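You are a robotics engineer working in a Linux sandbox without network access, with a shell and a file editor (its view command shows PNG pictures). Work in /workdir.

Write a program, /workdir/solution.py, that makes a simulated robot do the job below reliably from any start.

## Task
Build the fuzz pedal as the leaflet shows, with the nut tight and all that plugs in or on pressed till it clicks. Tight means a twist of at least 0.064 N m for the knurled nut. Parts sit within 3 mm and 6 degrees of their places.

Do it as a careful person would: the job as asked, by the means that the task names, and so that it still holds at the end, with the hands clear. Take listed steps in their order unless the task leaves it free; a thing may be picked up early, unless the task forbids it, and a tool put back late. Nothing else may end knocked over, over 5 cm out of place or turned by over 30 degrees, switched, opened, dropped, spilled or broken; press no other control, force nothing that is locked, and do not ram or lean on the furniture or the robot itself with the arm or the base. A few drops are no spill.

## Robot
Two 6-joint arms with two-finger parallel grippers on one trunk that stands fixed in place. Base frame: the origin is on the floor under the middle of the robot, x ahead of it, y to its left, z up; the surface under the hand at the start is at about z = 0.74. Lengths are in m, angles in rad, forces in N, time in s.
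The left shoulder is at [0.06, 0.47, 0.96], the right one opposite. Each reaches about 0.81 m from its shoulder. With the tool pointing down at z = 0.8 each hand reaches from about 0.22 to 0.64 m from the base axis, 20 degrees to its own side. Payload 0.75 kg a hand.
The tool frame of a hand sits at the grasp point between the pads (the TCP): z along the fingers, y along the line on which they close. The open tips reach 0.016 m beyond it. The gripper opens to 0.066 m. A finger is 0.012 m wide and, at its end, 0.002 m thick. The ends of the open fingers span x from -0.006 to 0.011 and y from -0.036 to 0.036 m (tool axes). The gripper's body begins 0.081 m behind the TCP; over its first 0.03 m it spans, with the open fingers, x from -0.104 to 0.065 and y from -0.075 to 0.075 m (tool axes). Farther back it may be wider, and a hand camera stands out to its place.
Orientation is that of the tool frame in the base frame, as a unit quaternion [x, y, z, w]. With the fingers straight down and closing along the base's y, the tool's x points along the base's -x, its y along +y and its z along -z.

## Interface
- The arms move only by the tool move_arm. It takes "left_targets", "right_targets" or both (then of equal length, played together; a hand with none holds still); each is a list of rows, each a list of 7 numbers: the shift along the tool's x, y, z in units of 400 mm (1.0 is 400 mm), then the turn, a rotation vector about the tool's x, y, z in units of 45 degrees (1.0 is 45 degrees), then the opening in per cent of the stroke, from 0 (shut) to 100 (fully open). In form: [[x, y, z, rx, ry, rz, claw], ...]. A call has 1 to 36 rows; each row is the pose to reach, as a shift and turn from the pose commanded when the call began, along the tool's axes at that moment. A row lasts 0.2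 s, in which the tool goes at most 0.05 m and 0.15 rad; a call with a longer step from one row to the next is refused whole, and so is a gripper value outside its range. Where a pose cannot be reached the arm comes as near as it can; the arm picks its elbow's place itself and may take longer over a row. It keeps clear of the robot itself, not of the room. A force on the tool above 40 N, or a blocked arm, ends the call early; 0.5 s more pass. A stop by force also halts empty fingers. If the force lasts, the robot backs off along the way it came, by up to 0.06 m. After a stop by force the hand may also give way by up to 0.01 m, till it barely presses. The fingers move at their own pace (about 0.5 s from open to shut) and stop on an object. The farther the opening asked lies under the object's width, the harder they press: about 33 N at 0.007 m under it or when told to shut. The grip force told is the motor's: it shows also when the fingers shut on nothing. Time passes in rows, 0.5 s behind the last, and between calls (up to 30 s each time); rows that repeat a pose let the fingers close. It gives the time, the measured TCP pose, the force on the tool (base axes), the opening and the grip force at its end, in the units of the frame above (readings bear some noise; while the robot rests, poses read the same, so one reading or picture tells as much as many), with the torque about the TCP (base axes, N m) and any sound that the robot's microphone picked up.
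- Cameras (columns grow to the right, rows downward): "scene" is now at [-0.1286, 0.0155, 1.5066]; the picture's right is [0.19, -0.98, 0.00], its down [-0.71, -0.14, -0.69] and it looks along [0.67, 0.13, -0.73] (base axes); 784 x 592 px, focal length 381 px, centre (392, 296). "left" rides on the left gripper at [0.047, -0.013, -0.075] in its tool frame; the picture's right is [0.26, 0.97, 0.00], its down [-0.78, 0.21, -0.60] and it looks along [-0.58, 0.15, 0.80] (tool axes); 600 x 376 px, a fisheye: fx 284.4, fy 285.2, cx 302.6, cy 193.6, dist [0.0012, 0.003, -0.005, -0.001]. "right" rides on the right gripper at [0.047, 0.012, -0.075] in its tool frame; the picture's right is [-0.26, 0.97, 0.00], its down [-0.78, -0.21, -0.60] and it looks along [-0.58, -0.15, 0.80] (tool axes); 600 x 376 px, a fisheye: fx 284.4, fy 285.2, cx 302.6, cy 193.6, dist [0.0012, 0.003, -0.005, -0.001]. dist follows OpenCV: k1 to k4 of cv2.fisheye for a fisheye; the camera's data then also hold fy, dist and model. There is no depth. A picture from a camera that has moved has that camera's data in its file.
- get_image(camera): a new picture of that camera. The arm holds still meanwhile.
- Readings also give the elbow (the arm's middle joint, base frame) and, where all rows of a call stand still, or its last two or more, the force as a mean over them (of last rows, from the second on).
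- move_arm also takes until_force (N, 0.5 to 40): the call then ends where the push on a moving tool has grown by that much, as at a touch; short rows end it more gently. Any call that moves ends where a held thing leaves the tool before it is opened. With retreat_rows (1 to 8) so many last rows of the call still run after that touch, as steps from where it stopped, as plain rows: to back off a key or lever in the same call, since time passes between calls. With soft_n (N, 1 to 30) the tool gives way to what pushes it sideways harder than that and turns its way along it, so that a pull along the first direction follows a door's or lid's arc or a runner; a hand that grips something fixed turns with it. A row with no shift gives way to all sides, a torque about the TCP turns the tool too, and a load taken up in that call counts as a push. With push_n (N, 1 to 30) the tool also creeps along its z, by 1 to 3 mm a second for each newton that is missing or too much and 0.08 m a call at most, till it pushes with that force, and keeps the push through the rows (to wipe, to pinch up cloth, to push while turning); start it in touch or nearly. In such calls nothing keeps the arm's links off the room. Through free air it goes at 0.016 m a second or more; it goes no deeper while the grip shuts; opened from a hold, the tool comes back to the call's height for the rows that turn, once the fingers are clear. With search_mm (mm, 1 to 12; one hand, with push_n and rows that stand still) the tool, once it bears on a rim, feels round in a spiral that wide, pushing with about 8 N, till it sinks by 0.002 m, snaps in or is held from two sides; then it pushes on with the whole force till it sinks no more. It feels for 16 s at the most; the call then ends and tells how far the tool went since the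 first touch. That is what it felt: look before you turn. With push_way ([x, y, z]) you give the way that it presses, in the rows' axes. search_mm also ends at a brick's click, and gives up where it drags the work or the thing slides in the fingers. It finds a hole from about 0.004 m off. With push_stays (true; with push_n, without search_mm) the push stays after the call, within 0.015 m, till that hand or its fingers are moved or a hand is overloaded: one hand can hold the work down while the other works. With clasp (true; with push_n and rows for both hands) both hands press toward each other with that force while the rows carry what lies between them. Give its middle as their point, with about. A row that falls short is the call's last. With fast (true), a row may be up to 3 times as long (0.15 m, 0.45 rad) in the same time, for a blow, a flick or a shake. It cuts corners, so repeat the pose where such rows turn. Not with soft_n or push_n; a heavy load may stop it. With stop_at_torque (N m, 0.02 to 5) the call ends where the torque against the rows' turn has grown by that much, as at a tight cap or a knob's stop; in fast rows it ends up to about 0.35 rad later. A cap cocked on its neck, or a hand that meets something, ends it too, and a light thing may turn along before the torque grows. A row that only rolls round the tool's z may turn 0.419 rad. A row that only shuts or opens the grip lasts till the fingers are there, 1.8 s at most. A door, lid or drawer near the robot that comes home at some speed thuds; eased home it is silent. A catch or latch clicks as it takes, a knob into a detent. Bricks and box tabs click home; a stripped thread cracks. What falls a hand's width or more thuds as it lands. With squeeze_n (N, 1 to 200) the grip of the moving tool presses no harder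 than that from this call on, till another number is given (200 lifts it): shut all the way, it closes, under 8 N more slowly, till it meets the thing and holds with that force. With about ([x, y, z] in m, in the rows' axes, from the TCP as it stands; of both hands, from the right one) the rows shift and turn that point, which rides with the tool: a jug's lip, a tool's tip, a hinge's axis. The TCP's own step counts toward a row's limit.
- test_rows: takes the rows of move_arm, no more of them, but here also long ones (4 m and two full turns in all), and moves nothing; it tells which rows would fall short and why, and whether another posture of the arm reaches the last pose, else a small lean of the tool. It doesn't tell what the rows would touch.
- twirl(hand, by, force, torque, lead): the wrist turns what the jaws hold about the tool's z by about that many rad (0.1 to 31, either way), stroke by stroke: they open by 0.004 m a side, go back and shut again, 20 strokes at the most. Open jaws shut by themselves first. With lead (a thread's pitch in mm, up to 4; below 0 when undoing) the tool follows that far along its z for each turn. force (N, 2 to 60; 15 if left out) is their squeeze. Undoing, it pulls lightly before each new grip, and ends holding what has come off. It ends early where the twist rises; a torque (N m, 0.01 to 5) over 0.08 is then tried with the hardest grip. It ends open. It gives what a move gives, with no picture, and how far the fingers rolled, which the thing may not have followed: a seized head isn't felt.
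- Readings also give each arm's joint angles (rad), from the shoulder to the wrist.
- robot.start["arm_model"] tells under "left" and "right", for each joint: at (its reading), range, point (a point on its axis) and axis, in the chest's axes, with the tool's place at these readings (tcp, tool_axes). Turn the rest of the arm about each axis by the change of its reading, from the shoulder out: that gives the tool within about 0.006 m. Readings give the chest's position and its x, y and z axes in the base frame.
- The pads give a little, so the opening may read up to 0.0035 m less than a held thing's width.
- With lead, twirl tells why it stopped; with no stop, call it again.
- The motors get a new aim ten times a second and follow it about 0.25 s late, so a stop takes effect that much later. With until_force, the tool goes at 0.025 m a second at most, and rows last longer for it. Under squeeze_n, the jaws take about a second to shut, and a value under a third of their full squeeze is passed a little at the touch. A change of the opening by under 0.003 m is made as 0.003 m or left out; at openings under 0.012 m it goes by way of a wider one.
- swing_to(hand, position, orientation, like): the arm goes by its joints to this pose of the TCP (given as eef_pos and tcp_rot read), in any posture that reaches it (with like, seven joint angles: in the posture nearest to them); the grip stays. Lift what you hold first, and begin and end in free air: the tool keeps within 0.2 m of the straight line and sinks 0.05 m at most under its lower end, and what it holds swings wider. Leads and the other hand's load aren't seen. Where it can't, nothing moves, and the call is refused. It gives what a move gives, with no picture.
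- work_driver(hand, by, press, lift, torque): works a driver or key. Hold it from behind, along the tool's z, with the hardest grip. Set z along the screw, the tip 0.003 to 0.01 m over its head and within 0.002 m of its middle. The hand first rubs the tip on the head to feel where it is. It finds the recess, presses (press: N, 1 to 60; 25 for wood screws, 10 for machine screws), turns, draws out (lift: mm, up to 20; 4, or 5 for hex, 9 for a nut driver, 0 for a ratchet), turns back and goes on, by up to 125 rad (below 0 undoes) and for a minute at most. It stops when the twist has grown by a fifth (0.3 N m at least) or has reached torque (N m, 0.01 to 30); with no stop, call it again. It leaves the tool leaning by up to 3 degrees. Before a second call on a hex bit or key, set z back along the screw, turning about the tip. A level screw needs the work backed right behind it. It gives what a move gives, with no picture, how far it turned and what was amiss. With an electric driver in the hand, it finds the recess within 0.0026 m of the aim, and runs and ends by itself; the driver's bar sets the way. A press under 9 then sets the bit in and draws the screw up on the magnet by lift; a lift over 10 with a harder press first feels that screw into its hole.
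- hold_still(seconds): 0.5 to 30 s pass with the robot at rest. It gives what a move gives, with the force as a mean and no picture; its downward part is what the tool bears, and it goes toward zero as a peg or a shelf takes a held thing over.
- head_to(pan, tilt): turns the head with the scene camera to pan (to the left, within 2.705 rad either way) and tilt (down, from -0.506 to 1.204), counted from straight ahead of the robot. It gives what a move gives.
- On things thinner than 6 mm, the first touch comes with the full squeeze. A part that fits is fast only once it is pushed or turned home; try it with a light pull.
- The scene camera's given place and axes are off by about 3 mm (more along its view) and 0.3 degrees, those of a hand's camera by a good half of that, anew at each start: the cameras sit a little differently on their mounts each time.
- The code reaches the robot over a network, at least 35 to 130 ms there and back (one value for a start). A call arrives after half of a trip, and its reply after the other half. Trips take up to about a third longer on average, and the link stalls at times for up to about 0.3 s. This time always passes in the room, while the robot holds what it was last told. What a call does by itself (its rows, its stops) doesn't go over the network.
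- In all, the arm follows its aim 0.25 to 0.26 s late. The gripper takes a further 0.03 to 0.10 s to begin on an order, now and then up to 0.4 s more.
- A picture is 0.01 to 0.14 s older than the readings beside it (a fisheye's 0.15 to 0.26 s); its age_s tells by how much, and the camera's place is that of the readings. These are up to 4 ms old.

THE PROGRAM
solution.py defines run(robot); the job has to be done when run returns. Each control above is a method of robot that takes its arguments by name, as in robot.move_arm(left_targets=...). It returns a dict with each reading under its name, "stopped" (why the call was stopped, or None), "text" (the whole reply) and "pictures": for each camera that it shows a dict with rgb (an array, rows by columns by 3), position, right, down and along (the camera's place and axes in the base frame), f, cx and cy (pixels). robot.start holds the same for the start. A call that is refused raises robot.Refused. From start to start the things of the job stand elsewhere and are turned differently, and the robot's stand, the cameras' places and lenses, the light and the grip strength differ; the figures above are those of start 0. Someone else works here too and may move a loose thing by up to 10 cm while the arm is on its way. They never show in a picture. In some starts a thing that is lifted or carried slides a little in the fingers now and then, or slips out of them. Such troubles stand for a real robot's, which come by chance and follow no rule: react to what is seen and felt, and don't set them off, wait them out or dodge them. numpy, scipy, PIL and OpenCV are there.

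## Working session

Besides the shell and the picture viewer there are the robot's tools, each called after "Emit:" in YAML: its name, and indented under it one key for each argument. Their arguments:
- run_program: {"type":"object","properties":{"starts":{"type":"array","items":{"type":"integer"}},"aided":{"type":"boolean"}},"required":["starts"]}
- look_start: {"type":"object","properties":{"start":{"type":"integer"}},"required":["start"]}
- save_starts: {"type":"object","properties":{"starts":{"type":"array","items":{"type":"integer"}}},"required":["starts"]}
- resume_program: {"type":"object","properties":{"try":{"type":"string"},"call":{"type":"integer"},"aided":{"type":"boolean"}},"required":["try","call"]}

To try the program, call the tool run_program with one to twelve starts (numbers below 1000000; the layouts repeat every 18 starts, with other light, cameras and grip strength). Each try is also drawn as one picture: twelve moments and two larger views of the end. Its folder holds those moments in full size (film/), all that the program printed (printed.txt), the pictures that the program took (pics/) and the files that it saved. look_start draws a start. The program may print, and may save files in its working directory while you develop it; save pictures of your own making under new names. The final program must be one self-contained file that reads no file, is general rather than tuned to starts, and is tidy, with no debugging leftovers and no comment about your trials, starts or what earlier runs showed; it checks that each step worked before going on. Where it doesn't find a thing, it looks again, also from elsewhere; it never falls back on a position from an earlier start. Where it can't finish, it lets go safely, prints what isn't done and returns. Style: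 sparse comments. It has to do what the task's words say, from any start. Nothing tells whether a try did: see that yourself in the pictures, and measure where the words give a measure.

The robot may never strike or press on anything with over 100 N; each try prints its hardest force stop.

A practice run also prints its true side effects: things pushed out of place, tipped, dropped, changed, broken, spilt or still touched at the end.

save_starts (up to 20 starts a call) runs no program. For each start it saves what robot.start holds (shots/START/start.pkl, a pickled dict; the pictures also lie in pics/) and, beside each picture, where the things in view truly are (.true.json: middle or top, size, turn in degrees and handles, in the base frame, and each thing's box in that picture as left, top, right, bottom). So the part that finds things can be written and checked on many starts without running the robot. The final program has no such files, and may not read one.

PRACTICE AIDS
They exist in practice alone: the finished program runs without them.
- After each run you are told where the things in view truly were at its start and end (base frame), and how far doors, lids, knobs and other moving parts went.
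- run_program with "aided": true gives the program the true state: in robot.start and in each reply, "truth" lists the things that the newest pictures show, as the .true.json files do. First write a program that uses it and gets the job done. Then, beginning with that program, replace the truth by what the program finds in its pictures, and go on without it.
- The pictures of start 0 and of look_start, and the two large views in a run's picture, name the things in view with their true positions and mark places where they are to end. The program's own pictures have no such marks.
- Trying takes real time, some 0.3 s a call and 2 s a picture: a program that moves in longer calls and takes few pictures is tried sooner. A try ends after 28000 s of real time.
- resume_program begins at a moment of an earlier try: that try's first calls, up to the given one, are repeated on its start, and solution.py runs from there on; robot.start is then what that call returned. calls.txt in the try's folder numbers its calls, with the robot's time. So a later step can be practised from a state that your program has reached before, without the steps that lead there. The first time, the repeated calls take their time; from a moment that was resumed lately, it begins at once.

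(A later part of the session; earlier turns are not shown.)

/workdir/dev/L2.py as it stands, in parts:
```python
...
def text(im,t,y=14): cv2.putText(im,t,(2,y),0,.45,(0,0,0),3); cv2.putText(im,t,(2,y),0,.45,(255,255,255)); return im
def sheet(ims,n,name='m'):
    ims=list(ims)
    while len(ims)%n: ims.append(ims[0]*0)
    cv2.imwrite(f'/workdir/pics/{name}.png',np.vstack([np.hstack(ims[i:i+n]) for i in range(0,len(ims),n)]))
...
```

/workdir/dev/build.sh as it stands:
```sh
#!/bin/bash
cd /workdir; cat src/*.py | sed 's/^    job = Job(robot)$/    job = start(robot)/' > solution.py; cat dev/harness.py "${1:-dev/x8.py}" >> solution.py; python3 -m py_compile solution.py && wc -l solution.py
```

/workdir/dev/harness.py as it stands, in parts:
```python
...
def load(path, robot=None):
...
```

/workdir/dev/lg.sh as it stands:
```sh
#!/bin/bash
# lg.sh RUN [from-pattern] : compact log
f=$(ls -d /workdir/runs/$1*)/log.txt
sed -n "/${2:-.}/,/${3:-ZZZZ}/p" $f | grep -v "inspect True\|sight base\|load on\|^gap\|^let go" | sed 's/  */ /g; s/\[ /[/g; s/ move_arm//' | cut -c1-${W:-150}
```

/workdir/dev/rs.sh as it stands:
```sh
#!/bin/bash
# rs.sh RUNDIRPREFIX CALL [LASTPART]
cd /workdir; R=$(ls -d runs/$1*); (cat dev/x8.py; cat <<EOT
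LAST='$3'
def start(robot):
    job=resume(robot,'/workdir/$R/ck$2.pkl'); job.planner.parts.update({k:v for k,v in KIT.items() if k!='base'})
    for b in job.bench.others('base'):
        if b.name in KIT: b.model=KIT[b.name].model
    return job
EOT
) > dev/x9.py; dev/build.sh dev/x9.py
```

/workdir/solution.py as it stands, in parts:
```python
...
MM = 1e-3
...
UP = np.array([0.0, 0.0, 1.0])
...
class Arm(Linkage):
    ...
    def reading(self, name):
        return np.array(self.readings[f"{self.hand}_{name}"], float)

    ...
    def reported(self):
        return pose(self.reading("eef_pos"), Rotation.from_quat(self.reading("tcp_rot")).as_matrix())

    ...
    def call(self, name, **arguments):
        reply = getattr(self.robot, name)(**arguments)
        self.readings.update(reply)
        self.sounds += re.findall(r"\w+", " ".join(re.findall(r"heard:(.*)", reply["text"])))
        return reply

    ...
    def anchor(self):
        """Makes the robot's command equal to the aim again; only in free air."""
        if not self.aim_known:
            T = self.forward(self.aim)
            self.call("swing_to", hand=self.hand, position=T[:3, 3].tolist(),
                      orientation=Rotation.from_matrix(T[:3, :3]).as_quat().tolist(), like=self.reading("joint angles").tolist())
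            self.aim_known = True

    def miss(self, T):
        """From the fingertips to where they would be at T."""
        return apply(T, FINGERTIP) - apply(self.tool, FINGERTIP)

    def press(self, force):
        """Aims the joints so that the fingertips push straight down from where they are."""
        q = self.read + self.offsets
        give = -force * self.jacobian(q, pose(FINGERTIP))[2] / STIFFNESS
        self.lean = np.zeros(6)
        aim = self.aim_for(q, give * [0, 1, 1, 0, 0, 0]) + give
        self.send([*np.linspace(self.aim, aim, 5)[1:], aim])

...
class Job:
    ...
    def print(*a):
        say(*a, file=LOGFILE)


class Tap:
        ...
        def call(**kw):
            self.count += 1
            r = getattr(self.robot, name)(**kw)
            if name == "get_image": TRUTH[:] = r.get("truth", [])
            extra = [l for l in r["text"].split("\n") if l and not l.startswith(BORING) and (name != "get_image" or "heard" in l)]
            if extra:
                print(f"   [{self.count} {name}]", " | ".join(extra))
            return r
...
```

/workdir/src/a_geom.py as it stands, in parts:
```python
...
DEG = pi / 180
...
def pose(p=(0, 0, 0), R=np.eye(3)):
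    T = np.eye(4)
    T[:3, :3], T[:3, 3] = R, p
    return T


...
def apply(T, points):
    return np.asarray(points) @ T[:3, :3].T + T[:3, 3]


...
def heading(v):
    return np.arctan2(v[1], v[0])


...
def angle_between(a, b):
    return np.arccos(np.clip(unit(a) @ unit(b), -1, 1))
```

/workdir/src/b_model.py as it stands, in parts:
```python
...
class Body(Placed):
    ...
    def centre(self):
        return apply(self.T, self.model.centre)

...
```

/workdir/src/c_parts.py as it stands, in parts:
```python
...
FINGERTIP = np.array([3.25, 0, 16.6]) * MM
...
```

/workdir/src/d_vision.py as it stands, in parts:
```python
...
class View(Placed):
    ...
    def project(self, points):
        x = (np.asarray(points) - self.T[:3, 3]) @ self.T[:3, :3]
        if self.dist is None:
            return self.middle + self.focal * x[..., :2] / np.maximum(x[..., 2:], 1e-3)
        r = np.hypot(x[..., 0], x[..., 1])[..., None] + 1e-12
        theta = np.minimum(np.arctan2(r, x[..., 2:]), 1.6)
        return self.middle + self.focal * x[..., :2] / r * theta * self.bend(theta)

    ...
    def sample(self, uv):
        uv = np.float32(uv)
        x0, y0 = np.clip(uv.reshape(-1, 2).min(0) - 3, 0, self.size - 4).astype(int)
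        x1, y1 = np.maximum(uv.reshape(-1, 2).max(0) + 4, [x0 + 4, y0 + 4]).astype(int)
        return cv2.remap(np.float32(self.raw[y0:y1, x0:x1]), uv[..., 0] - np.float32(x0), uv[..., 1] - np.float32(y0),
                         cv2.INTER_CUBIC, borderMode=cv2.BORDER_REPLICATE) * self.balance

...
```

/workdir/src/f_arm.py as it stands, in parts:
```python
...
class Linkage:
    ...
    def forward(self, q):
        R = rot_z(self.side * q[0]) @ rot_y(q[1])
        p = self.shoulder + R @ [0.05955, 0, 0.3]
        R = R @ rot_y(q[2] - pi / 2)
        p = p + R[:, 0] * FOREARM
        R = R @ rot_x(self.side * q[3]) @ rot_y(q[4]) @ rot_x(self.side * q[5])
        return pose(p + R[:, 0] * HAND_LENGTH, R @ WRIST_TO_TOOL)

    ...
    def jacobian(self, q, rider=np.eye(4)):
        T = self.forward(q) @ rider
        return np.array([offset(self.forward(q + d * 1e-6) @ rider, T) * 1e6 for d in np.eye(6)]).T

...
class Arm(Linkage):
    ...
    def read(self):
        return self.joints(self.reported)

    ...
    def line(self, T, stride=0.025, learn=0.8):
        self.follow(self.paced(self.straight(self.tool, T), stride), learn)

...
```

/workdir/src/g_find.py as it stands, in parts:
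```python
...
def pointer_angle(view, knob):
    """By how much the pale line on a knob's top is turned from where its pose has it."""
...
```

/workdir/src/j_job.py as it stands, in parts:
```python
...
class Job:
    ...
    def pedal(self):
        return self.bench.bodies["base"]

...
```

```bash
cd /workdir && sed -n '/===== board/,/===== transistor 1/p' runs/048_start3*/log.txt | sed 's/  */ /g; s/\[ /[/g' | cut -c1-170
```

```text
===== board
 note 11 locate board score 0.64 d [1.11 1.43 0.59] [-0.27 0.01 0.26]
take left board miss [0.45 -0.16 0.42] tilt 21
gap 0.0512 0.052000000000000005 33.0 miss [0.16 1.4 0.52]
 note 12 inspect True board score 0.69 d [-0.66 0.13 0.1 ] [-0.12 -0.18 0.09]
 note 13 inspect True board score 0.66 d [-0.45 0.14 0.12] [-0.2 -0.09 0.13]
 note 14 sight base score 0.72 d [-0.28 -1.25 -0.38] [0.15 -0.21 0.11]
 load on pedal [0.67 -2.76 24.77 0.22 0.29 -0.34]
 note 15 inspect True board score 0.64 d [-0.42 0.15 0.02] [-0.19 0.01 0.12]
 note 16 sight base score 0.77 d [0.69 0.18 -0.64] [0.11 -0. 0.11]
 load on pedal [1.13 0.25 14.79 -0.16 0.24 -0.16]
ABOVE [0.03 -0.05 7.73]
ENTER 2.5 [0.09 -0.38 7.25] [-1.4 6.6 13.9]
 note 17 inspect True board score 0.65 d [-0.45 0.14 0.07] [-0.14 -0.04 0.11]
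 note 18 sight base score 0.71 d [0.31 -0.4 0.37] [0.01 0.18 0.73]
 load on pedal [0.03 -0.01 21.46 -0.02 0.38 -0.6 ]
 note 19 inspect True board score 0.65 d [-0.43 0.14 0.03] [-0.09 -0.06 0.09]
 note 20 sight base score 0.74 d [-0.75 0.39 -0.5 ] [-0.05 -0.2 -0.67]
 load on pedal [-0.47 -0.79 14.33 -0.09 -0.48 0.3 ]
ABOVE [-0.3 -0.17 8.24]
ENTER 2.5 [-0.11 -0.11 7.64] [-6.3 9.3 10.9]
 note 21 inspect True board score 0.65 d [-0.42 0.14 0.05] [-0.1 -0.09 0.12]
 note 22 sight base score 0.73 d [0.52 -0.49 0.42] [-0.07 0.13 0.41]
 load on pedal [1.29 -0.45 22.69 0.2 0.05 -0.5 ]
 note 23 inspect True board score 0.64 d [-0.43 0.12 0.07] [-0.14 -0.05 0.1 ]
 note 24 sight base score 0.75 d [0.25 -0.43 -0.26] [-0.24 -0.33 -0.94]
 load on pedal [-0.3 0.43 15.01 -0.01 -0.44 1.13]
ABOVE [0.57 0.52 7.81]
ENTER 2.5 [0.87 -0.1 7.65] [-3.2 7.2 13.1]
 note 25 inspect True board score 0.65 d [-0.44 0.14 0.05] [-0.13 -0.14 0.08]
 note 26 sight base score 0.70 d [0.08 0.37 0.33] [0.44 0.55 1.41]
 load on pedal [0.22 0. 22.31 0.52 0.74 -1.15]
 note 27 inspect True board score 0.63 d [-0.44 0.13 0.03] [-0.16 -0.11 0.1 ]
 note 28 sight base score 0.72 d [-0.87 0.33 0.33] [-0.15 -0.38 -1.09]
 load on pedal [0.08 -1.17 13.81 -0.61 -0.55 1. ]
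ABOVE [-0.28 -1.33 7.98]
ENTER 2.5 [0.2 -2.58 7.24] [-2.3 1.7 11.3]
 note 29 inspect True board score 0.65 d [-0.43 0.13 0.05] [-0.21 -0.11 0.11]
 note 30 sight base score 0.71 d [0.72 -0.33 -0.44] [0.03 0.25 0.6 ]
 load on pedal [1.37 0.42 21.42 0.32 0.15 -0.79]
 note 31 inspect True board score 0.65 d [-0.42 0.13 0.04] [-0.04 -0.18 0.06]
 note 32 sight base score 0.76 d [-0.12 0.29 -0.2 ] [-0.01 -0.22 -0.55]
 load on pedal [-0.07 0.01 15.59 -0.16 -0.31 0.09]
AGAIN [-1.24 1.03 7.5 ]
 note 33 inspect True board score 0.64 d [-0.42 0.14 0.01] [-0.08 -0.14 0.08]
 note 34 sight base score 0.74 d [0.65 -0.67 0.51] [-0.06 0.08 0.6 ]
 load on pedal [-0.2 0.13 20.64 -0.04 0.36 -0.33]
 note 35 inspect True board score 0.66 d [-0.43 0.15 0.04] [-0.1 -0.19 0.07]
 note 36 sight base score 0.68 d [-1.03 0.42 -0.39] [0.04 0.02 -0.46]
 load on pedal [-0.83 0.51 14.13 0.07 0.05 0.26]
ABOVE [-0.56 -0.19 8.03]
ENTER 2.5 [-0.17 -0.76 7.68] [-5.3 10.2 9.2]
 note 37 inspect True board score 0.63 d [-0.43 0.15 0.04] [-0.15 -0.19 0.09]
 note 38 sight base score 0.69 d [0.38 -0.37 0.39] [0.04 0.26 0.76]
 load on pedal [0.71 0.28 22.3 0.31 0.24 -0.81]
 note 39 inspect True board score 0.65 d [-0.43 0.14 0.03] [-0.14 -0.16 0.08]
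 note 40 sight base score 0.70 d [-0.11 0.41 -0.31] [-0.14 -0.47 -1.07]
 load on pedal [-1.24 -0.74 15.1 -0.33 -0.31 1.12]
ABOVE [-0.67 0.73 6.79]
ENTER 2.5 [0.08 0.54 3.15] [0.6 -1.6 2.3]
ENTER -1.0 [0.38 0.1 2.99] [-2.9 5.5 12. ]
 [168 move_arm] heard: snap
PRESS 8 [-0.8 0.58 2.08] [-0.7 -1.1 13.1]
let go 0.062 0.0
 note 41 sight base score 0.44 d [0.48 -2.24 -0.85] [0.04 -0.57 -0.49]
 note 42 check board score 0.66 d [-1.35 1.77 2.85] [-0.38 0.59 -0.48]
== checkpoint 174 board t=283.9 real=227
===== transistor 1
```

```bash
cd /workdir && grep checkpoint runs/048_start3/log.txt runs/048_start2/log.txt runs/048_start1/log.txt | awk '{print $1,$3,$4,$5}' | tr '\n' ';' | sed 's/runs\/048_//g; s/\/log.txt:==//g'; echo; cat dev/x8.py; dev/lg.sh 048_start1 "===== blue knob" "===== yellow knob" | cut -c1-120 | head -70
```

```text
start3 59 survey t=102.8;start3 72 arranged t=154.5;start3 96 battery t=189.6;start3 174 board t=283.9;start3 211 transistor 1;start3 247 transistor 2;start3 271 black jack;start3 294 white jack;start3 332 blue pot;start3 388 yellow pot;start3 426 red pot;start3 501 switch t=775.1;start3 563 cover t=858.1;start3 606 washer t=915.6;start3 628 nut on;start3 843 nut t=1312.0;start3 868 cap t=1349.0;start3 914 blue knob;start3 977 yellow knob;start3 1004 red knob;start2 59 survey t=100.0;start2 73 arranged t=154.7;start2 103 battery t=192.3;start2 158 board t=258.0;start2 201 transistor 1;start2 251 transistor 2;start2 274 black jack;start2 297 white jack;start2 333 blue pot;start2 369 yellow pot;start2 412 red pot;start2 468 switch t=700.2;start2 500 cover t=745.6;start2 528 washer t=788.4;start2 558 nut on;start2 774 nut t=1191.7;start2 813 cap t=1255.2;start2 838 blue knob;start2 877 yellow knob;start2 903 red knob;start1 59 survey t=100.4;start1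 72 arranged t=179.3;start1 96 battery t=220.3;start1 168 board t=312.1;start1 213 transistor 1;start1 264 transistor 2;start1 288 black jack;start1 326 white jack;start1 384 blue pot;start1 436 yellow pot;start1 475 red pot;start1 512 switch t=880.2;start1 542 cover t=919.0;start1 569 washer t=954.8;start1 600 nut on;start1 818 nut t=1377.1;start1 842 cap t=1413.9;start1 978 blue knob;start1 1004 yellow knob;start1 1075 red knob;
LAST = None


def start(robot):
    return Job(Tap(robot))


def finish(job):
    say(f"fitted {len(job.fitted)} unlatched {job.unlatched} pops {job.sounds.count('pop')} tight {job.tight} real {time.time() - T0:.0f}")
===== blue knob
 note 194 locate blue knob score 0.64 d [-1.09 0.76 -0.09] [0.3 -0.07 -4.86]
take right blue knob miss [1.78 0.25 0.48] tilt 14
 pointer -3.4
 pointer -2.5
 pointer -3.2
AGAIN [-1.98 -2.24 12.54]
 pointer -3.2
 pointer -3.1
ABOVE [0.64 0.66 16.06]
ENTER 8.3 [0.83 0.88 11.87] [0.8 0.3 6. ]
 pointer -3.1
 pointer -2.6
ABOVE [-0.02 0.47 14.7 ]
ENTER 8.3 [0.69 -0.36 10.83] [-1. -0.9 5.6]
ENTER 3.7 [0.84 -0.26 10.75] [-3.1 -3.7 10.4]
 pointer -3.8
 pointer -3.7
ABOVE [-0.37 -0.66 13.85]
ENTER 8.3 [-0.27 -0.26 10.96] [-5.2 -7. 5.5]
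ENTER 3.7 [0.82 -0.05 10.66] [-7. -9. 8.8]
 pointer -4.7
 pointer -4.0
ABOVE [0.24 0.41 16.58]
ENTER 8.3 [0.58 0.11 11.15] [-5.6 -7.1 4.9]
ENTER 3.7 [0.71 0.07 10.98] [-4.3 -5.5 10.4]
 pointer -4.3
 pointer -4.2
AGAIN [-1.35 -0.67 13.91]
 pointer -4.5
 pointer -4.2
ABOVE [0.54 -0.53 14.59]
ENTER 8.3 [0.51 -0.37 10.67] [-0.1 0.4 4.5]
ENTER 3.7 [0.62 -0.37 10.47] [-3.8 -5. 8.5]
 pointer -4.8
 pointer -4.6
ABOVE [1.11 0.84 16.85]
ENTER 8.3 [-0.26 1.84 11.69] [1.4 2.2 9.4]
 pointer -4.4
 pointer -3.9
AGAIN [0.65 1.63 15.34]
 pointer -4.7
 pointer -4.5
ABOVE [0.61 -0.49 14.29]
ENTER 8.3 [1.25 1.41 12.05] [-2.8 -5.3 3.3]
 pointer -4.8
 pointer -4.1
ABOVE [0.81 0.53 15.91]
ENTER 8.3 [0.59 0.72 11.34] [0.3 -0.8 5.1]
Trouble with fitting the blue knob: the blue knob does not go in
 pointer -24.1
put [-0. -1.12 -0.52] [1.3 0.4 2.6] tilt 14
 note 241 locate blue knob score 0.56 d [-0.93 -0.66 -0.1 ] [0.61 -0.3 1.58]
take right blue knob miss [0.33 -0.78 0.16] tilt 7
 pointer -6.4
 pointer -5.8
 pointer -6.3
ABOVE [-0.87 -0.59 13.13]
ENTER 8.3 [0.48 -1.78 5.7 ] [-0.2 -1. 1.7]
ENTER 3.7 [0.28 -1.69 3.11] [-0.6 -1.2 1.4]
ENTER -1.0 [0.17 -1.86 -0.29] [-1.3 -2.6 5.8]
PRESS 8 [0.05 -1.81 -1.22] [1.7 0.1 10.5]
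 [972] heard: snap
PRESS 14 [0.22 -1.47 -1.98] [0. -2.4 17.9]
 [974] heard: pop
 [975] heard: snap
 note 248 check blue knob score 0.73 d [-0.18 -0.77 0.69] [-1. 0.33 -0.35]
== checkpoint 978 blue knob t=1597.9 real=810
===== yellow knob
```

```bash
cd /workdir && cp -r src src_bak2 && dev/rs.sh 048_start3 96 board && cat >> solution.py <<'EOF'

plain_enter = Job.enter
def enter(self, arm, place, entry):
    T, ok = plain_enter(self, arm, place, entry)
    if not ok:
        arm.press(2)
        print("before search", -arm.miss(T) * 1e3, arm.reading("ft_force"), arm.readings["time_s"])
        way = arm.reported[:3, :3].T @ -UP
        r = arm.call("move_arm", **{f"{arm.hand}_targets": [[0, 0, 0, 0, 0, 0, 0]] * 3}, push_n=6, search_mm=3, push_way=way.tolist())
        print("after search", -arm.miss(T) * 1e3, arm.reading("ft_force"), arm.readings["time_s"], r["stopped"])
        arm.lean = np.zeros(6)
        arm.aim, arm.aim_known = arm.read + arm.droop, False
        arm.anchor()
        print("after anchor", -arm.miss(T) * 1e3, arm.reading("ft_force"), arm.readings["time_s"])
        ok = -arm.miss(T)[2] < entry - 2 * MM
    return T, ok
Job.enter = enter
EOF
python3 -m py_compile solution.py
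```

```text
2169 solution.py
```

Emit:
resume_program:
  try: "048_start3"
  call: 96

```text
start 3: the program ran to its end; ended at 257 s after 38 calls; force stops 0; side effects: none; picture: runs/049_start3/film.png
truly, at the start (base frame, m): pedal base middle [0.354, -0.371, 0.75], turned -85.0 degrees; pedal cover middle [0.442, -0.117, 0.755], turned 133.0 degrees; switch washer middle [0.566, -0.172, 0.754], turned -71.0 degrees; circuit board middle [0.505, 0.053, 0.756], turned -94.0 degrees; pedal battery middle [0.392, 0.145, 0.748], turned 130.0 degrees; transistor middle [0.587, 0.006, 0.745], turned 156.0 degrees; transistor middle [0.34, -0.127, 0.745], turned 99.0 degrees; white jack socket middle [0.363, 0.044, 0.747], turned 169.0 degrees; black jack socket middle [0.385, 0.232, 0.747], turned 30.0 degrees; red potentiometer middle [0.468, 0.168, 0.748], turned -31.0 degrees; yellow potentiometer middle [0.292, 0.158, 0.748], turned -163.0 degrees; blue potentiometer middle [0.292, -0.12, 0.748], turned -71.0 degrees; foot switch middle [0.53, 0.183, 0.748], turned 77.0 degrees; knurled nut middle [0.532, -0.354, 0.744], turned 118.0 degrees; red knob middle [0.464, -0.351, 0.748], turned -158.0 degrees; yellow knob middle [0.53, -0.259, 0.748], turned -102.0 degrees
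truly, at the end (base frame, m): pedal base middle [0.315, 0.059, 0.75], turned 178.0 degrees; pedal cover middle [0.442, -0.117, 0.755], turned 133.0 degrees; switch washer middle [0.566, -0.172, 0.754], turned -71.0 degrees; circuit board middle [0.314, 0.043, 0.757], turned 177.0 degrees; pedal battery middle [0.316, 0.113, 0.757], turned 178.0 degrees; transistor middle [0.587, 0.006, 0.745], turned 156.0 degrees; transistor middle [0.34, -0.127, 0.745], turned 99.0 degrees; white jack socket middle [0.368, 0.043, 0.747], turned 169.0 degrees; black jack socket middle [0.385, 0.232, 0.747], turned 30.0 degrees; red potentiometer middle [0.468, 0.168, 0.748], turned -31.0 degrees; yellow potentiometer middle [0.292, 0.158, 0.748], turned -163.0 degrees; blue potentiometer middle [0.292, -0.12, 0.748], turned -71.0 degrees; foot switch middle [0.53, 0.183, 0.748], turned 77.0 degrees; knurled nut middle [0.532, -0.354, 0.744], turned 118.0 degrees; red knob middle [0.464, -0.351, 0.748], turned -158.0 degrees; yellow knob middle [0.53, -0.259, 0.748], turned -102.0 degrees
fitted 2 unlatched 0 pops 0 tight False real 67
```

```bash
cd /workdir && W=330 dev/lg.sh 049_start3
```

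```text
===== board
 note 0 locate board score 0.65 d [1.38 1.5 0.44] [-0.29 -0.01 0.26]
take left board miss [0.09 0.05 -0.51] tilt 21
AGAIN [1.9 -1.34 8.83]
ABOVE [0.96 0.85 8.83]
ENTER 2.5 [1.19 -0.33 6.26] [-4.4 8.6 8.6]
before search [0.65 0.34 4.3 ] [0.8 -2.7 1.1] 222.7
 [123] the left tool went since the first touch: [-0.0001, -0.0002, -0.0004]
after search [0.71 -0.02 1.77] [-6. 6.5 12.5] 240.1 None
after anchor [0.64 -0.17 2.12] [0. 3.2 2.9] 241.0
PRESS 8 [0.57 -0.12 1.77] [-0.3 -0.4 15.1]
PRESS 14 [0.38 0.11 1.57] [-0.6 -1.8 17.8]
 [127] heard: snap
PRESS 20 [-0.13 0.55 0.22] [1.2 -5.3 20.3]
 note 11 check board score 0.67 d [-0.59 0.61 0.92] [-1.5 0.39 -1.28]
== checkpoint 133 board t=252.0 real=66
```

```bash
cd /workdir && tail -20 solution.py > /tmp/tail.py && sed -n '/^plain_enter/,$p' solution.py > dev/exp1.py && dev/rs.sh 048_start1 842 "" && cat dev/exp1.py >> solution.py && python3 -m py_compile solution.py
```

```text
2169 solution.py
```

Emit:
resume_program:
  try: "048_start1"
  call: 842

```text
start 1: the program ran to its end; ended at 1560 s after 81 calls; force stops 0; side effects: none; picture: runs/050_start1/film.png
truly, at the start (base frame, m): pedal base middle [0.369, -0.064, 0.75], turned -90.0 degrees; pedal cover middle [0.392, -0.198, 0.755], turned -90.0 degrees; switch washer middle [0.466, -0.275, 0.754], turned -110.0 degrees; circuit board middle [0.406, 0.058, 0.756], turned -73.0 degrees; pedal battery middle [0.333, 0.248, 0.748], turned -78.0 degrees; transistor middle [0.3, 0.181, 0.745], turned 29.0 degrees; transistor middle [0.249, -0.018, 0.745], turned -103.0 degrees; white jack socket middle [0.241, 0.078, 0.747], turned -86.0 degrees; black jack socket middle [0.499, -0.073, 0.747], turned 12.0 degrees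; red potentiometer middle [0.431, 0.159, 0.748], turned 116.0 degrees; yellow potentiometer middle [0.572, 0.145, 0.748], turned 90.0 degrees; blue potentiometer middle [0.475, 0.24, 0.748], turned 72.0 degrees; foot switch middle [0.54, -0.125, 0.748], turned -112.0 degrees; knurled nut middle [0.529, 0.062, 0.744], turned 125.0 degrees; red knob middle [0.404, -0.264, 0.748], turned -80.0 degrees; yellow knob middle [0.557, -0.187, 0.748], turned 92.0 degrees
truly, at the end (base frame, m): pedal base middle [0.365, -0.072, 0.75], turned -92.0 degrees; pedal cover middle [0.366, -0.072, 0.76], turned -92.0 degrees; switch washer middle [0.343, -0.071, 0.776], turned 37.0 degrees; circuit board middle [0.381, -0.072, 0.757], turned -93.0 degrees; pedal battery middle [0.311, -0.07, 0.757], turned -92.0 degrees; transistor middle [0.344, -0.052, 0.763], turned 177.0 degrees; transistor middle [0.343, -0.089, 0.763], turned 89.0 degrees; white jack socket middle [0.372, -0.056, 0.764], turned -92.0 degrees; red potentiometer middle [0.42, -0.061, 0.773], turned -3.0 degrees; yellow potentiometer middle [0.419, -0.088, 0.773], turned 176.0 degrees; blue potentiometer middle [0.395, -0.073, 0.773], turned -3.0 degrees; knurled nut middle [0.344, -0.071, 0.782], turned 160.0 degrees; red knob middle [0.42, -0.061, 0.785], turned -84.0 degrees; yellow knob middle [0.419, -0.088, 0.785], turned -88.0 degrees; blue knob middle [0.395, -0.073, 0.785], turned -87.0 degrees; switch topper middle [0.344, -0.071, 0.797], turned -54.0 degrees
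fitted 17 unlatched 0 pops 3 tight True real 495
```

```bash
cd /workdir && sed 's/  */ /g; s/\[ /[/g' runs/050_start1/log.txt | cut -c1-200
```

```text
===== blue knob
 note 0 locate blue knob score 0.59 d [-1.12 0.75 -0.07] [0.3 0.03 -2.62]
take right blue knob miss [1.46 -0.95 0.47] tilt 14
gap 0.0175 0.0182 32.9 miss [1.65 -1.82 0.38]
 note 1 inspect True blue knob score 0.69 d [-1.34 -0.41 -0.05] [-0.33 -0.05 0.91]
 pointer 0.2
 note 2 inspect True blue knob score 0.64 d [-1.13 -0.36 -0.02] [-0.22 -0.07 0.51]
 pointer 0.2
 note 3 sight base score 0.50 d [0.98 -0.38 0.01] [-0.19 -0.21 0.03]
 load on pedal [0.79 -1.32 26.43 -0.52 0.29 -0.12]
 note 4 inspect True blue knob score 0.63 d [-1.11 -0.34 -0.02] [-0.15 -0.06 0.25]
 pointer 0.3
 note 5 sight base score 0.48 d [-0.19 -0.02 0.03] [-0.15 -0.01 -0.06]
 load on pedal [-0.66 1.82 20.77 -0.04 0.01 -0.46]
ABOVE [0.41 0.52 13.33]
ENTER 8.3 [0.57 1.37 12.12] [-1.4 -0.5 7.7]
before search [0.47 1.35 12.14] [0.9 0.8 7.4] 1440.4
 [859 move_arm] the right tool went since the first touch: [0.0008, -0.0014, -0.0111] | heard: pop | stopped in row 3 (right hand): it sank and bears again, or is held from two sides; the commanded po
after search [1.09 -0.29 1.21] [-1.3 -0.5 4.7] 1448.8 stopped in row 3 (right hand): it sank and bears again, or is held from two sides; the commanded pose is now the measured one
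after anchor [0.92 -0.96 1.76] [-2.1 -0.5 0.7] 1449.7
PRESS 8 [-1.05 -0.92 0.79] [0.1 -1. 10.3]
 [862 move_arm] heard: snap
PRESS 14 [-1.23 -0.84 -0.72] [3.4 0.5 14. ]
 [863 move_arm] heard: snap
PRESS 20 [-1.07 -0.49 -2.84] [6.2 1.8 18.8]
let go 0.029 0.0
 note 6 sight base score 0.51 d [-0.24 -0.01 0.08] [0.16 -0.36 0.12]
 note 7 check blue knob score 0.74 d [0.06 -0.78 -0.09] [-0.34 -0.23 -0.52]
== checkpoint 869 blue knob t=1460.8 real=421
===== yellow knob
 note 8 locate yellow knob score 0.68 d [-1.03 0.48 -0.07] [0.45 0.33 -0.42]
take right yellow knob miss [0.23 0.72 0.5 ] tilt 14
gap 0.0165 0.0182 32.4 miss [-0.21 0.82 0.59]
 note 9 inspect True yellow knob score 0.70 d [0.3 -0.04 0.02] [0.11 -0.1 0.21]
 pointer -3.0
 note 10 inspect True yellow knob score 0.51 d [0.19 -0.06 0.01] [0.07 -0.01 0.18]
 pointer -2.8
 note 11 sight base score 0.63 d [-0.53 0.51 -0.32] [1.25 0.03 -0.09]
 load on pedal [-3.65 3.28 31.87 0.35 -0.88 0.38]
 note 12 inspect True yellow knob score 0.42 d [0.24 0.01 0.01] [0.06 0.03 0.31]
 pointer -2.9
 note 13 sight base score 0.66 d [0.48 0.01 0.03] [0.05 -0.14 -0.03]
 load on pedal [-0.28 1.41 23.36 -0.06 0.23 0.08]
ABOVE [-1.11 0.82 14.9 ]
ENTER 8.3 [0.43 0.48 10.9 ] [-3.4 -3. 4.4]
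ENTER 3.7 [0.42 0.46 10.6 ] [-1. -1.4 11.6]
before search [-0.76 -2.25 7.11] [-2.8 -0.6 1.3] 1493.7
 [888 move_arm] the right tool went since the first touch: [0.0001, 0.0002, 0.0]
after search [-0.22 -1.77 0.27] [2.6 3.4 7.6] 1511.5 None
after anchor [-0.66 -2.05 0.69] [-1.6 -0.8 0. ] 1512.3
PRESS 8 [-0.43 -2.34 0.04] [-0.6 1.6 11.8]
 [891 move_arm] heard: snap
PRESS 14 [-0.45 -2.05 -1.13] [1.4 4.4 17.4]
let go 0.0272 0.0
 note 14 sight base score 0.70 d [0.45 -1.25 -0.24] [-0.3 -0.2 -0.82]
 note 15 check yellow knob score 0.28 d [-0.07 -0.52 -0.88] [-0.82 0.55 0.53]
== checkpoint 897 yellow knob t=1521.8 real=469
===== red knob
 note 16 locate red knob score 0.75 d [-0.43 0.54 -0.14] [0.35 -0.18 0.51]
take right red knob miss [-2.22 -1.29 0.47] tilt 0
gap 0.0175 0.0182 33.0 miss [-3.44 -0.48 1.13]
 note 17 inspect True red knob score 0.72 d [-0.69 -0.49 -0.01] [-0.33 -0.17 0.27]
 pointer 1.4
 note 18 inspect True red knob score 0.58 d [-0.52 -0.55 -0.04] [-0.28 0.06 0.18]
 pointer 25.6
 note 19 sight base score 0.55 d [0.21 1.11 -0.36] [0.42 -0.2 -0.24]
 load on pedal [0.09 -2.75 23.86 -0.38 -1.01 -23.93]
 note 20 inspect True red knob score 0.63 d [-0.65 -0.52 -0.01] [-0.28 -0.11 0.03]
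 pointer 26.4
 note 21 sight base score 0.42 d [-0.19 0.05 0.03] [-0.86 0.33 -0.22]
 load on pedal [-0.56 1.79 21.96 0.42 1.19 -0.92]
ABOVE [-0.65 -1.21 13.98]
ENTER 8.3 [0.09 0.01 10.18] [-3.5 -4.3 2.5]
ENTER 3.7 [0.12 0.2 3.65] [0.3 0.9 0.8]
ENTER -1.0 [0.86 0.46 -0.22] [1.7 1.8 7.9]
PRESS 8 [0.76 0.46 -0.51] [-0.4 0.3 11.3]
 [916 move_arm] heard: snap
PRESS 14 [0.55 0.27 -1.71] [0.2 0.2 16.5]
let go 0.0285 0.2
 note 22 sight base score 0.48 d [-0.28 -0.73 1.12] [-0.38 0.5 0.14]
 note 23 check red knob score 0.28 d [0.22 -0.36 -0.88] [0.35 -0.04 0.32]
== checkpoint 922 red knob t=1555.3 real=493
```

```bash
cd /workdir && cat dev/kn.py | head -40; cat dev/notes.py | head -40
```

```text
exec(open('/workdir/dev/L2.py').read()); exec(open('/workdir/dev/harness.py').read())
run=glob.glob('/workdir/runs/043*')[0]
N=[load(f'{run}/note{k}.pkl') for k in (7,10,17,28,38,11,18,29,39,14,21)]
def model(c,d0,d1,h,d2):
    return Model([disc(0,0,0,h,d0,c,top=d1,sides=24,creases=True),disc(0,0,h,16,d1,c,top=d2,sides=24,creases=True)])
def score(p,show=False):
    S=[];ims=[];D=[]
    for tag,view,bodies,scene,sc in N:
        b=Body(bodies[0].name,model(bodies[0].name.split()[0],*p),bodies[0].T)
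        f=Fit(scene).free(b,[2,2,0.3],[1.5,1.5,1]).see([view],[b]).solve((4,2.5,1.5))
        S.append(f.support()); D.append(offset(b.T,bodies[0].T)*np.repeat([1e3,1/DEG],3))
        if show: ims.append(draw(view,f.outlines,5,(view.project(b.centre),380,380)))
    if show: sheet(ims,4); print(np.array(D))
    return np.mean(S)
p=np.array([18.6,17.2,15,15.6]); best=score(p)
for it in range(2):
  for i,st in enumerate((.2,.2,.25,.3)):
    for s in (1,-1):
        while True:
            q=p.copy(); q[i]+=s*st
            if q[2]>15.8: break
            v=score(q)
            if v>best: best,p=v,q
            else: break
  print(p,best)
score(p,True)
exec(open('/workdir/dev/L2.py').read()); exec(open('/workdir/dev/harness.py').read())
def panel(run,k,s=3,w=450,plain=False):
    tag,view,bodies,scene,score=load(f'/workdir/runs/{run}/note{k}.pkl')
    O=[Outline(view,b,scene+bodies) for b in bodies]
    for o in O:
        if len(o.uv): o.match(1.5)
    if s==0: s=float(np.clip(w*.42*np.linalg.norm(bodies[0].centre-view.T[:3,3])/285/max(bodies[0].model.radius,.022),.9,4))
    return text(draw(view,[] if plain else O,s,(view.project(bodies[0].centre),w,w)),f'{k} {tag} {bodies[0].name} {score:.2f}')
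if __name__=='__main__':
    run=glob.glob(f'/workdir/runs/{sys.argv[1]}*')[0].split('/')[-1]
    ks=sys.argv[2:]
    w=400 if len(ks)>6 else 520
    sheet([panel(run,int(k.rstrip('p')),0,w,k.endswith('p')) for k in ks],4 if len(ks)>6 else min(3,len(ks)))
```

```bash
cd /workdir && cat dev/L2.py | head -30; cat > dev/ptr.py <<'EOF'
exec(open('/workdir/dev/L2.py').read()); exec(open('/workdir/dev/harness.py').read())
# top-down rectified knob tops in the knob's (pre-pointer) frame
def top(run,k):
    tag,view,bodies,scene,score=load(glob.glob(f'/workdir/runs/{run}*')[0]+f'/note{k}.pkl')
    b=bodies[0]; s=np.linspace(-11,11,264)
    P=np.stack(np.meshgrid(s,-s,[16]),-1)[:,:,0]*MM
    im=np.clip(view.sample(view.project(apply(b.T,P)))*1.2,0,255).astype(np.uint8)
    a=pointer_angle(view,b)
    cv2.line(im,(132,132),(int(132-130*sin(a)),int(132-130*cos(a))),(0,255,0),1)
    cv2.circle(im,(132,132),int(7.7*12),(255,255,255),1)
    return text(im,f'{k} {tag[:7]} {a/DEG:.1f}')
sheet([top(sys.argv[1],int(k)) for k in sys.argv[2:]],5)
EOF
export OMP_NUM_THREADS=1; python3 dev/ptr.py 050_start1 0 1 2 4 7 8 9 10 12 15 16 17 18 20 23
```

```text
import pickle,json,sys,time,os,glob
for f in sorted(glob.glob('/workdir/src/*.py')): exec(compile(open(f).read(),f,'exec'))
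np.set_printoptions(precision=2,suppress=True,linewidth=200)
def draw(view,outs=(),s=3,box_=None,gamma=.8):
    im=cv2.resize((255*(np.clip(view.raw*view.balance,0,255)[:,:,::-1]/255)**gamma).astype('u1'),None,fx=s,fy=s,interpolation=cv2.INTER_CUBIC)
    for o in outs:
        if o.view is not view: continue
        for i,uv in enumerate(o.uv):
            good=o.quality[i]*np.exp(-(o.miss[i]/.9)**2)>.4 if hasattr(o,'miss') else 1
            cv2.circle(im,tuple(((uv+.5)*s*16-8).astype(int)),12,(255,255,0) if good else (255,0,255),-1,cv2.LINE_AA,4)
    if box_ is not None:
        (cx,cy),w,h=box_; M=np.float32([[1,0,w/2-cx*s],[0,1,h/2-cy*s]]); im=cv2.warpAffine(im,M,(w,h))
    return im
def text(im,t,y=14): cv2.putText(im,t,(2,y),0,.45,(0,0,0),3); cv2.putText(im,t,(2,y),0,.45,(255,255,255)); return im
def sheet(ims,n,name='m'):
    ims=list(ims)
    while len(ims)%n: ims.append(ims[0]*0)
    cv2.imwrite(f'/workdir/pics/{name}.png',np.vstack([np.hstack(ims[i:i+n]) for i in range(0,len(ims),n)]))
def toolT(r,h): return pose(r[h+'_eef_pos'],Rotation.from_quat(r[h+'_tcp_rot']).as_matrix())
def short(n): return n.replace('pedal ','').replace('circuit ','').replace(' socket','').replace('potentiometer','pot').replace('foot ','').replace('switch washer','washer').replace('knurled ','').replace('switch topper','cap')
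def truths(things):
    out={}
    for t in things:
        n=short(t['name']); k='transistor 1' if n=='transistor' else n
        if k not in KIT: continue
        R=rot_z(t['yaw']*DEG+(pi if n=='white jack' else 0))@rot_y(t['tilt']*DEG)
        T=pose(np.array(t['centre'])-R@KIT[k].model.centre,R)
        if t['tilt']==0: T[2,3]=t['foot_top_z'][0]
        out[(n,tuple(t['centre']))]=(k,T)
    return list(out.values())
```

View /workdir/pics/m.png

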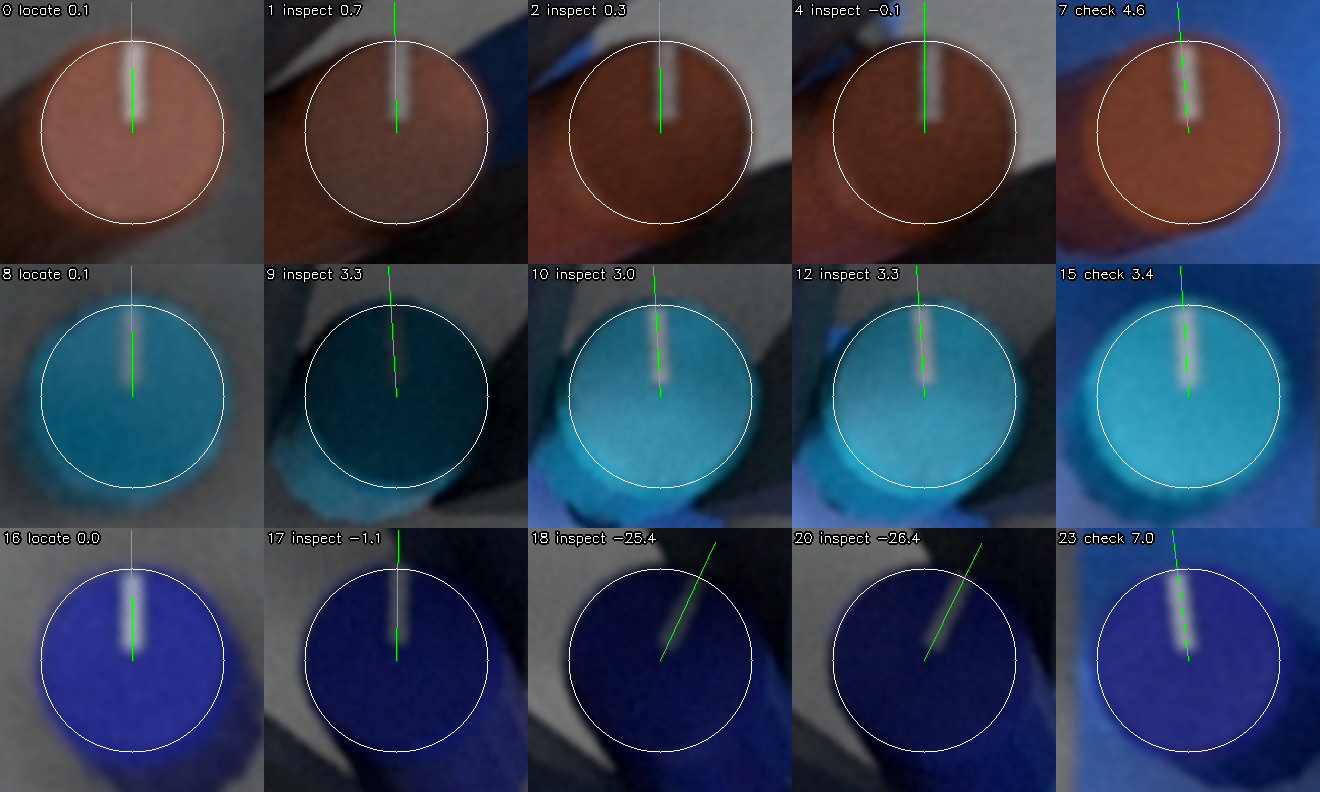

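```bash
cd /workdir && cat > dev/yw.py <<'EOF'
exec(open('/workdir/dev/L2.py').read()); exec(open('/workdir/dev/harness.py').read())
run=glob.glob(f'/workdir/runs/{sys.argv[1]}*')[0]
L=pickle.load(open(run+'/log.pkl','rb'))
job=load(sorted(glob.glob(run+'/ck*.pkl'))[-1])
A={a.hand:a for a in job.arms}
for i,(h,k,aim,read,F,M,lean) in enumerate(L):
    a=A[h]; T=a.forward(read+a.offsets); Ta=a.forward(aim+a.offsets)
    tip=apply(T,FINGERTIP)
    if tip[2]<0.815 and np.linalg.norm(tip[:2]-job.pedal.centre[:2])<.07: print(i,tip*1e3,'yaw',round(heading(T[:,1])/DEG,1),'aim',round(heading(Ta[:,1])/DEG,1),'tilt',round(angle_between(T[:3,2],-UP)/DEG,1),F,M)
EOF
export OMP_NUM_THREADS=1; python3 dev/yw.py 050_start1 | sed 's/  */ /g'
```

```text
5 [392.21 -76.37 805.95] yaw 38.1 aim 38.0 tilt 13.4 [0.5 0.6 0.8] [-0.04 0.05 0.05]
6 [395.12 -74.93 800.35] yaw 37.8 aim 38.1 tilt 14.0 [-2.8 -4. 0.8] [-0.02 0.06 0.01]
7 [393.44 -76.48 798.92] yaw 38.4 aim 39.0 tilt 13.9 [ 3.9 5. -1.3] [ 0.03 0.07 -0.07]
8 [393.16 -76.08 795.88] yaw 38.4 aim 38.4 tilt 14.2 [-3.8 -4.5 1.4] [ 0.05 -0.03 0.09]
9 [393.7 -75.15 792.93] yaw 38.4 aim 38.2 tilt 14.0 [ 1.5 -0.1 1.4] [-0.03 0.04 0.05]
10 [393.87 -74.29 791.71] yaw 38.4 aim 38.2 tilt 14.0 [-1.4 -0.5 7.7] [-0.1 0.11 0. ]
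11 [393.76 -74.32 791.73] yaw 38.0 aim 38.2 tilt 14.0 [0.9 0.8 7.4] [-0.06 0.07 0.01]
12 [392.24 -76.58 780.38] yaw 37.8 aim 37.6 tilt 13.4 [ 0.1 -1. 10.3] [-0.05 -0.02 0.07]
13 [392.07 -76.51 778.88] yaw 36.3 aim 36.5 tilt 11.7 [ 3.4 0.5 14. ] [ 0.01 -0.16 0.03]
14 [392.22 -76.15 776.76] yaw 34.6 aim 34.7 tilt 9.9 [ 6.2 1.8 18.8] [ 0.03 -0.12 0. ]
15 [392.31 -76.41 776.99] yaw 34.3 aim 34.4 tilt 10.0 [-1.9 -3.2 6.9] [ 0.19 -0.11 0.04]
16 [392.31 -76.6 777.18] yaw 34.2 aim 34.3 tilt 10.0 [ 0.1 0.1 -3.6] [ 0.14 -0.05 0.03]
17 [391.88 -77.6 777.83] yaw 34.2 aim 34.3 tilt 10.2 [-1.2 -2.5 -0.9] [0.03 0. 0.05]
18 [392.49 -77. 811.11] yaw 33.6 aim 34.3 tilt 10.4 [ 0.1 0.2 -3.1] [-0.01 -0.05 -0.07]
19 [392.35 -76.79 811.5 ] yaw 33.7 aim 34.3 tilt 10.3 [-0.3 1.2 -2. ] [ 0.03 -0.03 0. ]
25 [415.7 -84.46 811.35] yaw 69.3 aim 69.3 tilt 13.0 [-0.4 0.4 1.1] [-0.04 0. 0.04]
26 [414.16 -87.82 802.93] yaw 68.8 aim 68.5 tilt 13.7 [ 3.8 4.9 -1.6] [-0.08 -0.01 -0.03]
27 [411.44 -89.75 795.73] yaw 68.6 aim 68.6 tilt 13.4 [-2.4 -2. 1.1] [ 0.04 0.01 -0.02]
28 [413.85 -86.43 796.51] yaw 68.4 aim 68.8 tilt 13.3 [-4.3 -3.7 0.4] [-0.01 -0.07 -0.03]
29 [411.8 -86.79 794.46] yaw 68.5 aim 68.5 tilt 13.7 [-1.1 -1. 0.4] [ 0.05 -0.01 -0.02]
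30 [413.35 -87.13 790.45] yaw 68.7 aim 68.7 tilt 13.4 [-3.4 -3. 4.4] [-0.05 0.15 -0.02]
31 [413.34 -87.15 790.16] yaw 68.9 aim 68.6 tilt 13.4 [-1. -1.4 11.6] [-0.16 0.19 0.04]
32 [412.16 -89.86 786.67] yaw 69.1 aim 69.1 tilt 13.5 [-2.8 -0.6 1.3] [ 0.06 -0.06 -0.04]
33 [412.49 -89.95 779.59] yaw 69.8 aim 69.9 tilt 12.3 [-0.6 1.6 11.8] [ 0.14 0.03 -0.03]
34 [412.47 -89.66 778.42] yaw 71.1 aim 71.2 tilt 10.4 [ 1.4 4.4 17.4] [ 0.15 0.16 -0.06]
35 [412.51 -89.58 778.61] yaw 71.3 aim 71.4 tilt 10.3 [ 1.8 2.4 10. ] [0.01 0.17 0.01]
36 [412.31 -89.68 778.91] yaw 71.3 aim 71.3 tilt 10.3 [-0.8 -0.3 -1.5] [ 0.03 -0.02 0.01]
37 [411.68 -90.13 779.24] yaw 71.4 aim 71.3 tilt 10.4 [-1.6 -2. -0.1] [ 0.04 0. -0.03]
38 [414.02 -89.82 811. ] yaw 71.4 aim 71.3 tilt 10.0 [ 0.6 -0.2 -2. ] [ 0.09 -0.02 0.02]
39 [413.83 -89.96 811.51] yaw 71.4 aim 71.3 tilt 10.0 [ 1.1 0.5 -2.9] [-0.02 -0.04 -0.04]
45 [413.14 -61.21 801.95] yaw 139.8 aim 139.7 tilt 1.3 [0.7 0. 1.5] [-0.01 0.05 0.04]
46 [417.19 -60.02 799.72] yaw 163.4 aim 163.4 tilt 2.6 [ 3.5 5.3 -2. ] [-0.06 0.01 -0.03]
47 [416.31 -61.11 797.31] yaw 164.6 aim 164.9 tilt 1.0 [-4.9 -5. 0. ] [ 0.05 -0.05 0. ]
48 [415.01 -61.43 794.24] yaw 164.0 aim 164.3 tilt 1.0 [ 0.9 -0.2 0.6] [-0.01 0.06 0.06]
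49 [414.91 -61.55 791.69] yaw 164.3 aim 164.6 tilt 1.3 [-0.5 -1.2 1.1] [-0.03 0.03 -0.04]
50 [415.65 -60.34 787.9 ] yaw 164.4 aim 164.4 tilt 1.2 [-3.5 -4.3 2.5] [-0.08 0.03 -0.02]
51 [415.68 -60.15 781.36] yaw 164.4 aim 164.2 tilt 1.5 [0.3 0.9 0.8] [-0.06 0.01 -0.02]
52 [416.42 -59.88 777.5 ] yaw 164.4 aim 163.8 tilt 1.3 [1.7 1.8 7.9] [-0.14 0.08 0. ]
53 [416.32 -59.88 777.2 ] yaw 164.3 aim 164.5 tilt 1.3 [-0.4 0.3 11.3] [-0.18 -0.01 -0.01]
54 [416.11 -60.08 776. ] yaw 164.3 aim 164.4 tilt 1.3 [ 0.2 0.2 16.5] [-0.19 -0.02 -0.03]
55 [416.07 -60.23 776.23] yaw 164.3 aim 164.4 tilt 1.1 [-1.3 -1.2 5.7] [ 0.03 -0.12 -0.01]
56 [416. -60.35 776.45] yaw 164.3 aim 164.4 tilt 1.0 [-1.4 -0.4 -2.3] [ 0.09 -0.1 0.01]
57 [416.65 -60. 776.42] yaw 164.4 aim 164.4 tilt 1.3 [2.9 3.9 0. ] [-0.04 0. -0.01]
58 [416.81 -60.29 807.87] yaw 164.4 aim 164.5 tilt 1.3 [ 0.7 0. -2. ] [ 0.01 -0.06 -0.01]
59 [418.07 -58.89 809.91] yaw 164.4 aim 164.5 tilt 1.6 [ 3. 3.4 -2.4] [-0.03 0.01 0. ]
```

```bash
cd /workdir && cat > dev/yw2.py <<'EOF'
exec(open('/workdir/dev/L2.py').read()); exec(open('/workdir/dev/harness.py').read())
run=glob.glob(f'/workdir/runs/{sys.argv[1]}*')[0]
L=pickle.load(open(run+'/log.pkl','rb'))
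job=load(sorted(glob.glob(run+'/ck*.pkl'))[-1])
A={a.hand:a for a in job.arms}
for i in map(int,sys.argv[2:]):
    h,k,aim,read,F,M,lean=L[i]; a=A[h]
    J=a.jacobian(read+a.offsets,pose(FINGERTIP))
    print(i,'dread',(read-L[i-1][3])*1e3,'aim-read',(aim-read)*1e3,'Jz',J[2],'F',F[2])
EOF
export OMP_NUM_THREADS=1; python3 dev/yw2.py 050_start1 10 11 12 13 14 15 16 31 32 33 34 35 36| sed 's/  */ /g'
```

```text
10 dread [ 1.22 1.44 1.64 -1.97 -6.89 2.96] aim-read [ 4.5 0.2 -15.65 -1.93 8.63 6.59] Jz [ 0. -0.52 -0.26 -0.04 0.02 -0. ] F 7.7
11 dread [ 0.18 1.67 -3.15 0.28 4.05 5.82] aim-read [ 2.01 -6.01 -0.88 4.85 3.21 -3.29] Jz [ 0. -0.52 -0.26 -0.04 0.02 -0. ] F 7.4
12 dread [ -5.62 13.19 14.09 12.29 -22.47 -2.06] aim-read [ 4.73 6.59 2.76 15.22 3.24 1.59] Jz [ 0. -0.51 -0.25 -0.04 0.02 -0. ] F 10.3
13 dread [-12.43 1.43 -1.96 32.93 -2.97 0.39] aim-read [14.61 17.57 11.29 19.17 7.47 2.19] Jz [ 0. -0.51 -0.25 -0.03 0.02 -0. ] F 14.0
14 dread [-14.49 2.92 -2.42 37.52 -5.18 1.05] aim-read [16.67 27.75 18.48 26.56 8.6 1.6 ] Jz [ 0. -0.51 -0.25 -0.03 0.02 -0. ] F 18.8
15 dread [-0.2 2.37 -5.18 -0.15 7. 3.75] aim-read [ 2.38 -4.61 2.23 4.83 0.09 -1.2 ] Jz [ 0. -0.51 -0.25 -0.03 0.02 -0. ] F 6.9
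16 dread [-0.27 -0.84 0.91 0.1 -0.02 1.46] aim-read [ 2.45 -22.7 -14.72 -3.51 7.7 1.06] Jz [ 0. -0.51 -0.25 -0.03 0.02 -0. ] F -3.6
31 dread [ 0. 0.85 -0.56 -0.02 0.21 -3.96] aim-read [ -4.61 -1.55 5.71 2.87 -15.82 -2.83] Jz [ 0. -0.52 -0.26 0.05 0.02 0. ] F 11.6
32 dread [-0.61 5.4 2.26 -4.92 4.41 -1.19] aim-read [ 1.65 -13.68 0.86 -4.57 -5.88 2.21] Jz [ 0. -0.52 -0.25 0.04 0.03 0. ] F 1.3
33 dread [ 7.4 5.58 10.96 -18.65 -25.76 -1.39] aim-read [ -6.11 4.45 8.95 -15.86 0.57 -0.56] Jz [ 0. -0.52 -0.25 0.04 0.02 0. ] F 11.8
34 dread [ 14.14 -0.29 -0.47 -35.03 -5.37 4.49] aim-read [-13.11 15.47 16.93 -22.45 0.79 -3.52] Jz [ 0. -0.52 -0.25 0.03 0.02 0. ] F 17.4
35 dread [ 0.79 -0.95 0.86 -1.78 -1.22 -0.94] aim-read [ 0.24 -5.3 3.36 -8.84 -0.47 1.98] Jz [ 0. -0.52 -0.25 0.03 0.02 0. ] F 10.0
36 dread [ 0.12 -1.28 1.41 0.02 -0.15 0.08] aim-read [ 0.92 -26.48 -8.05 -0.32 -0.82 0.95] Jz [ 0. -0.52 -0.25 0.03 0.02 0. ] F -1.5
```

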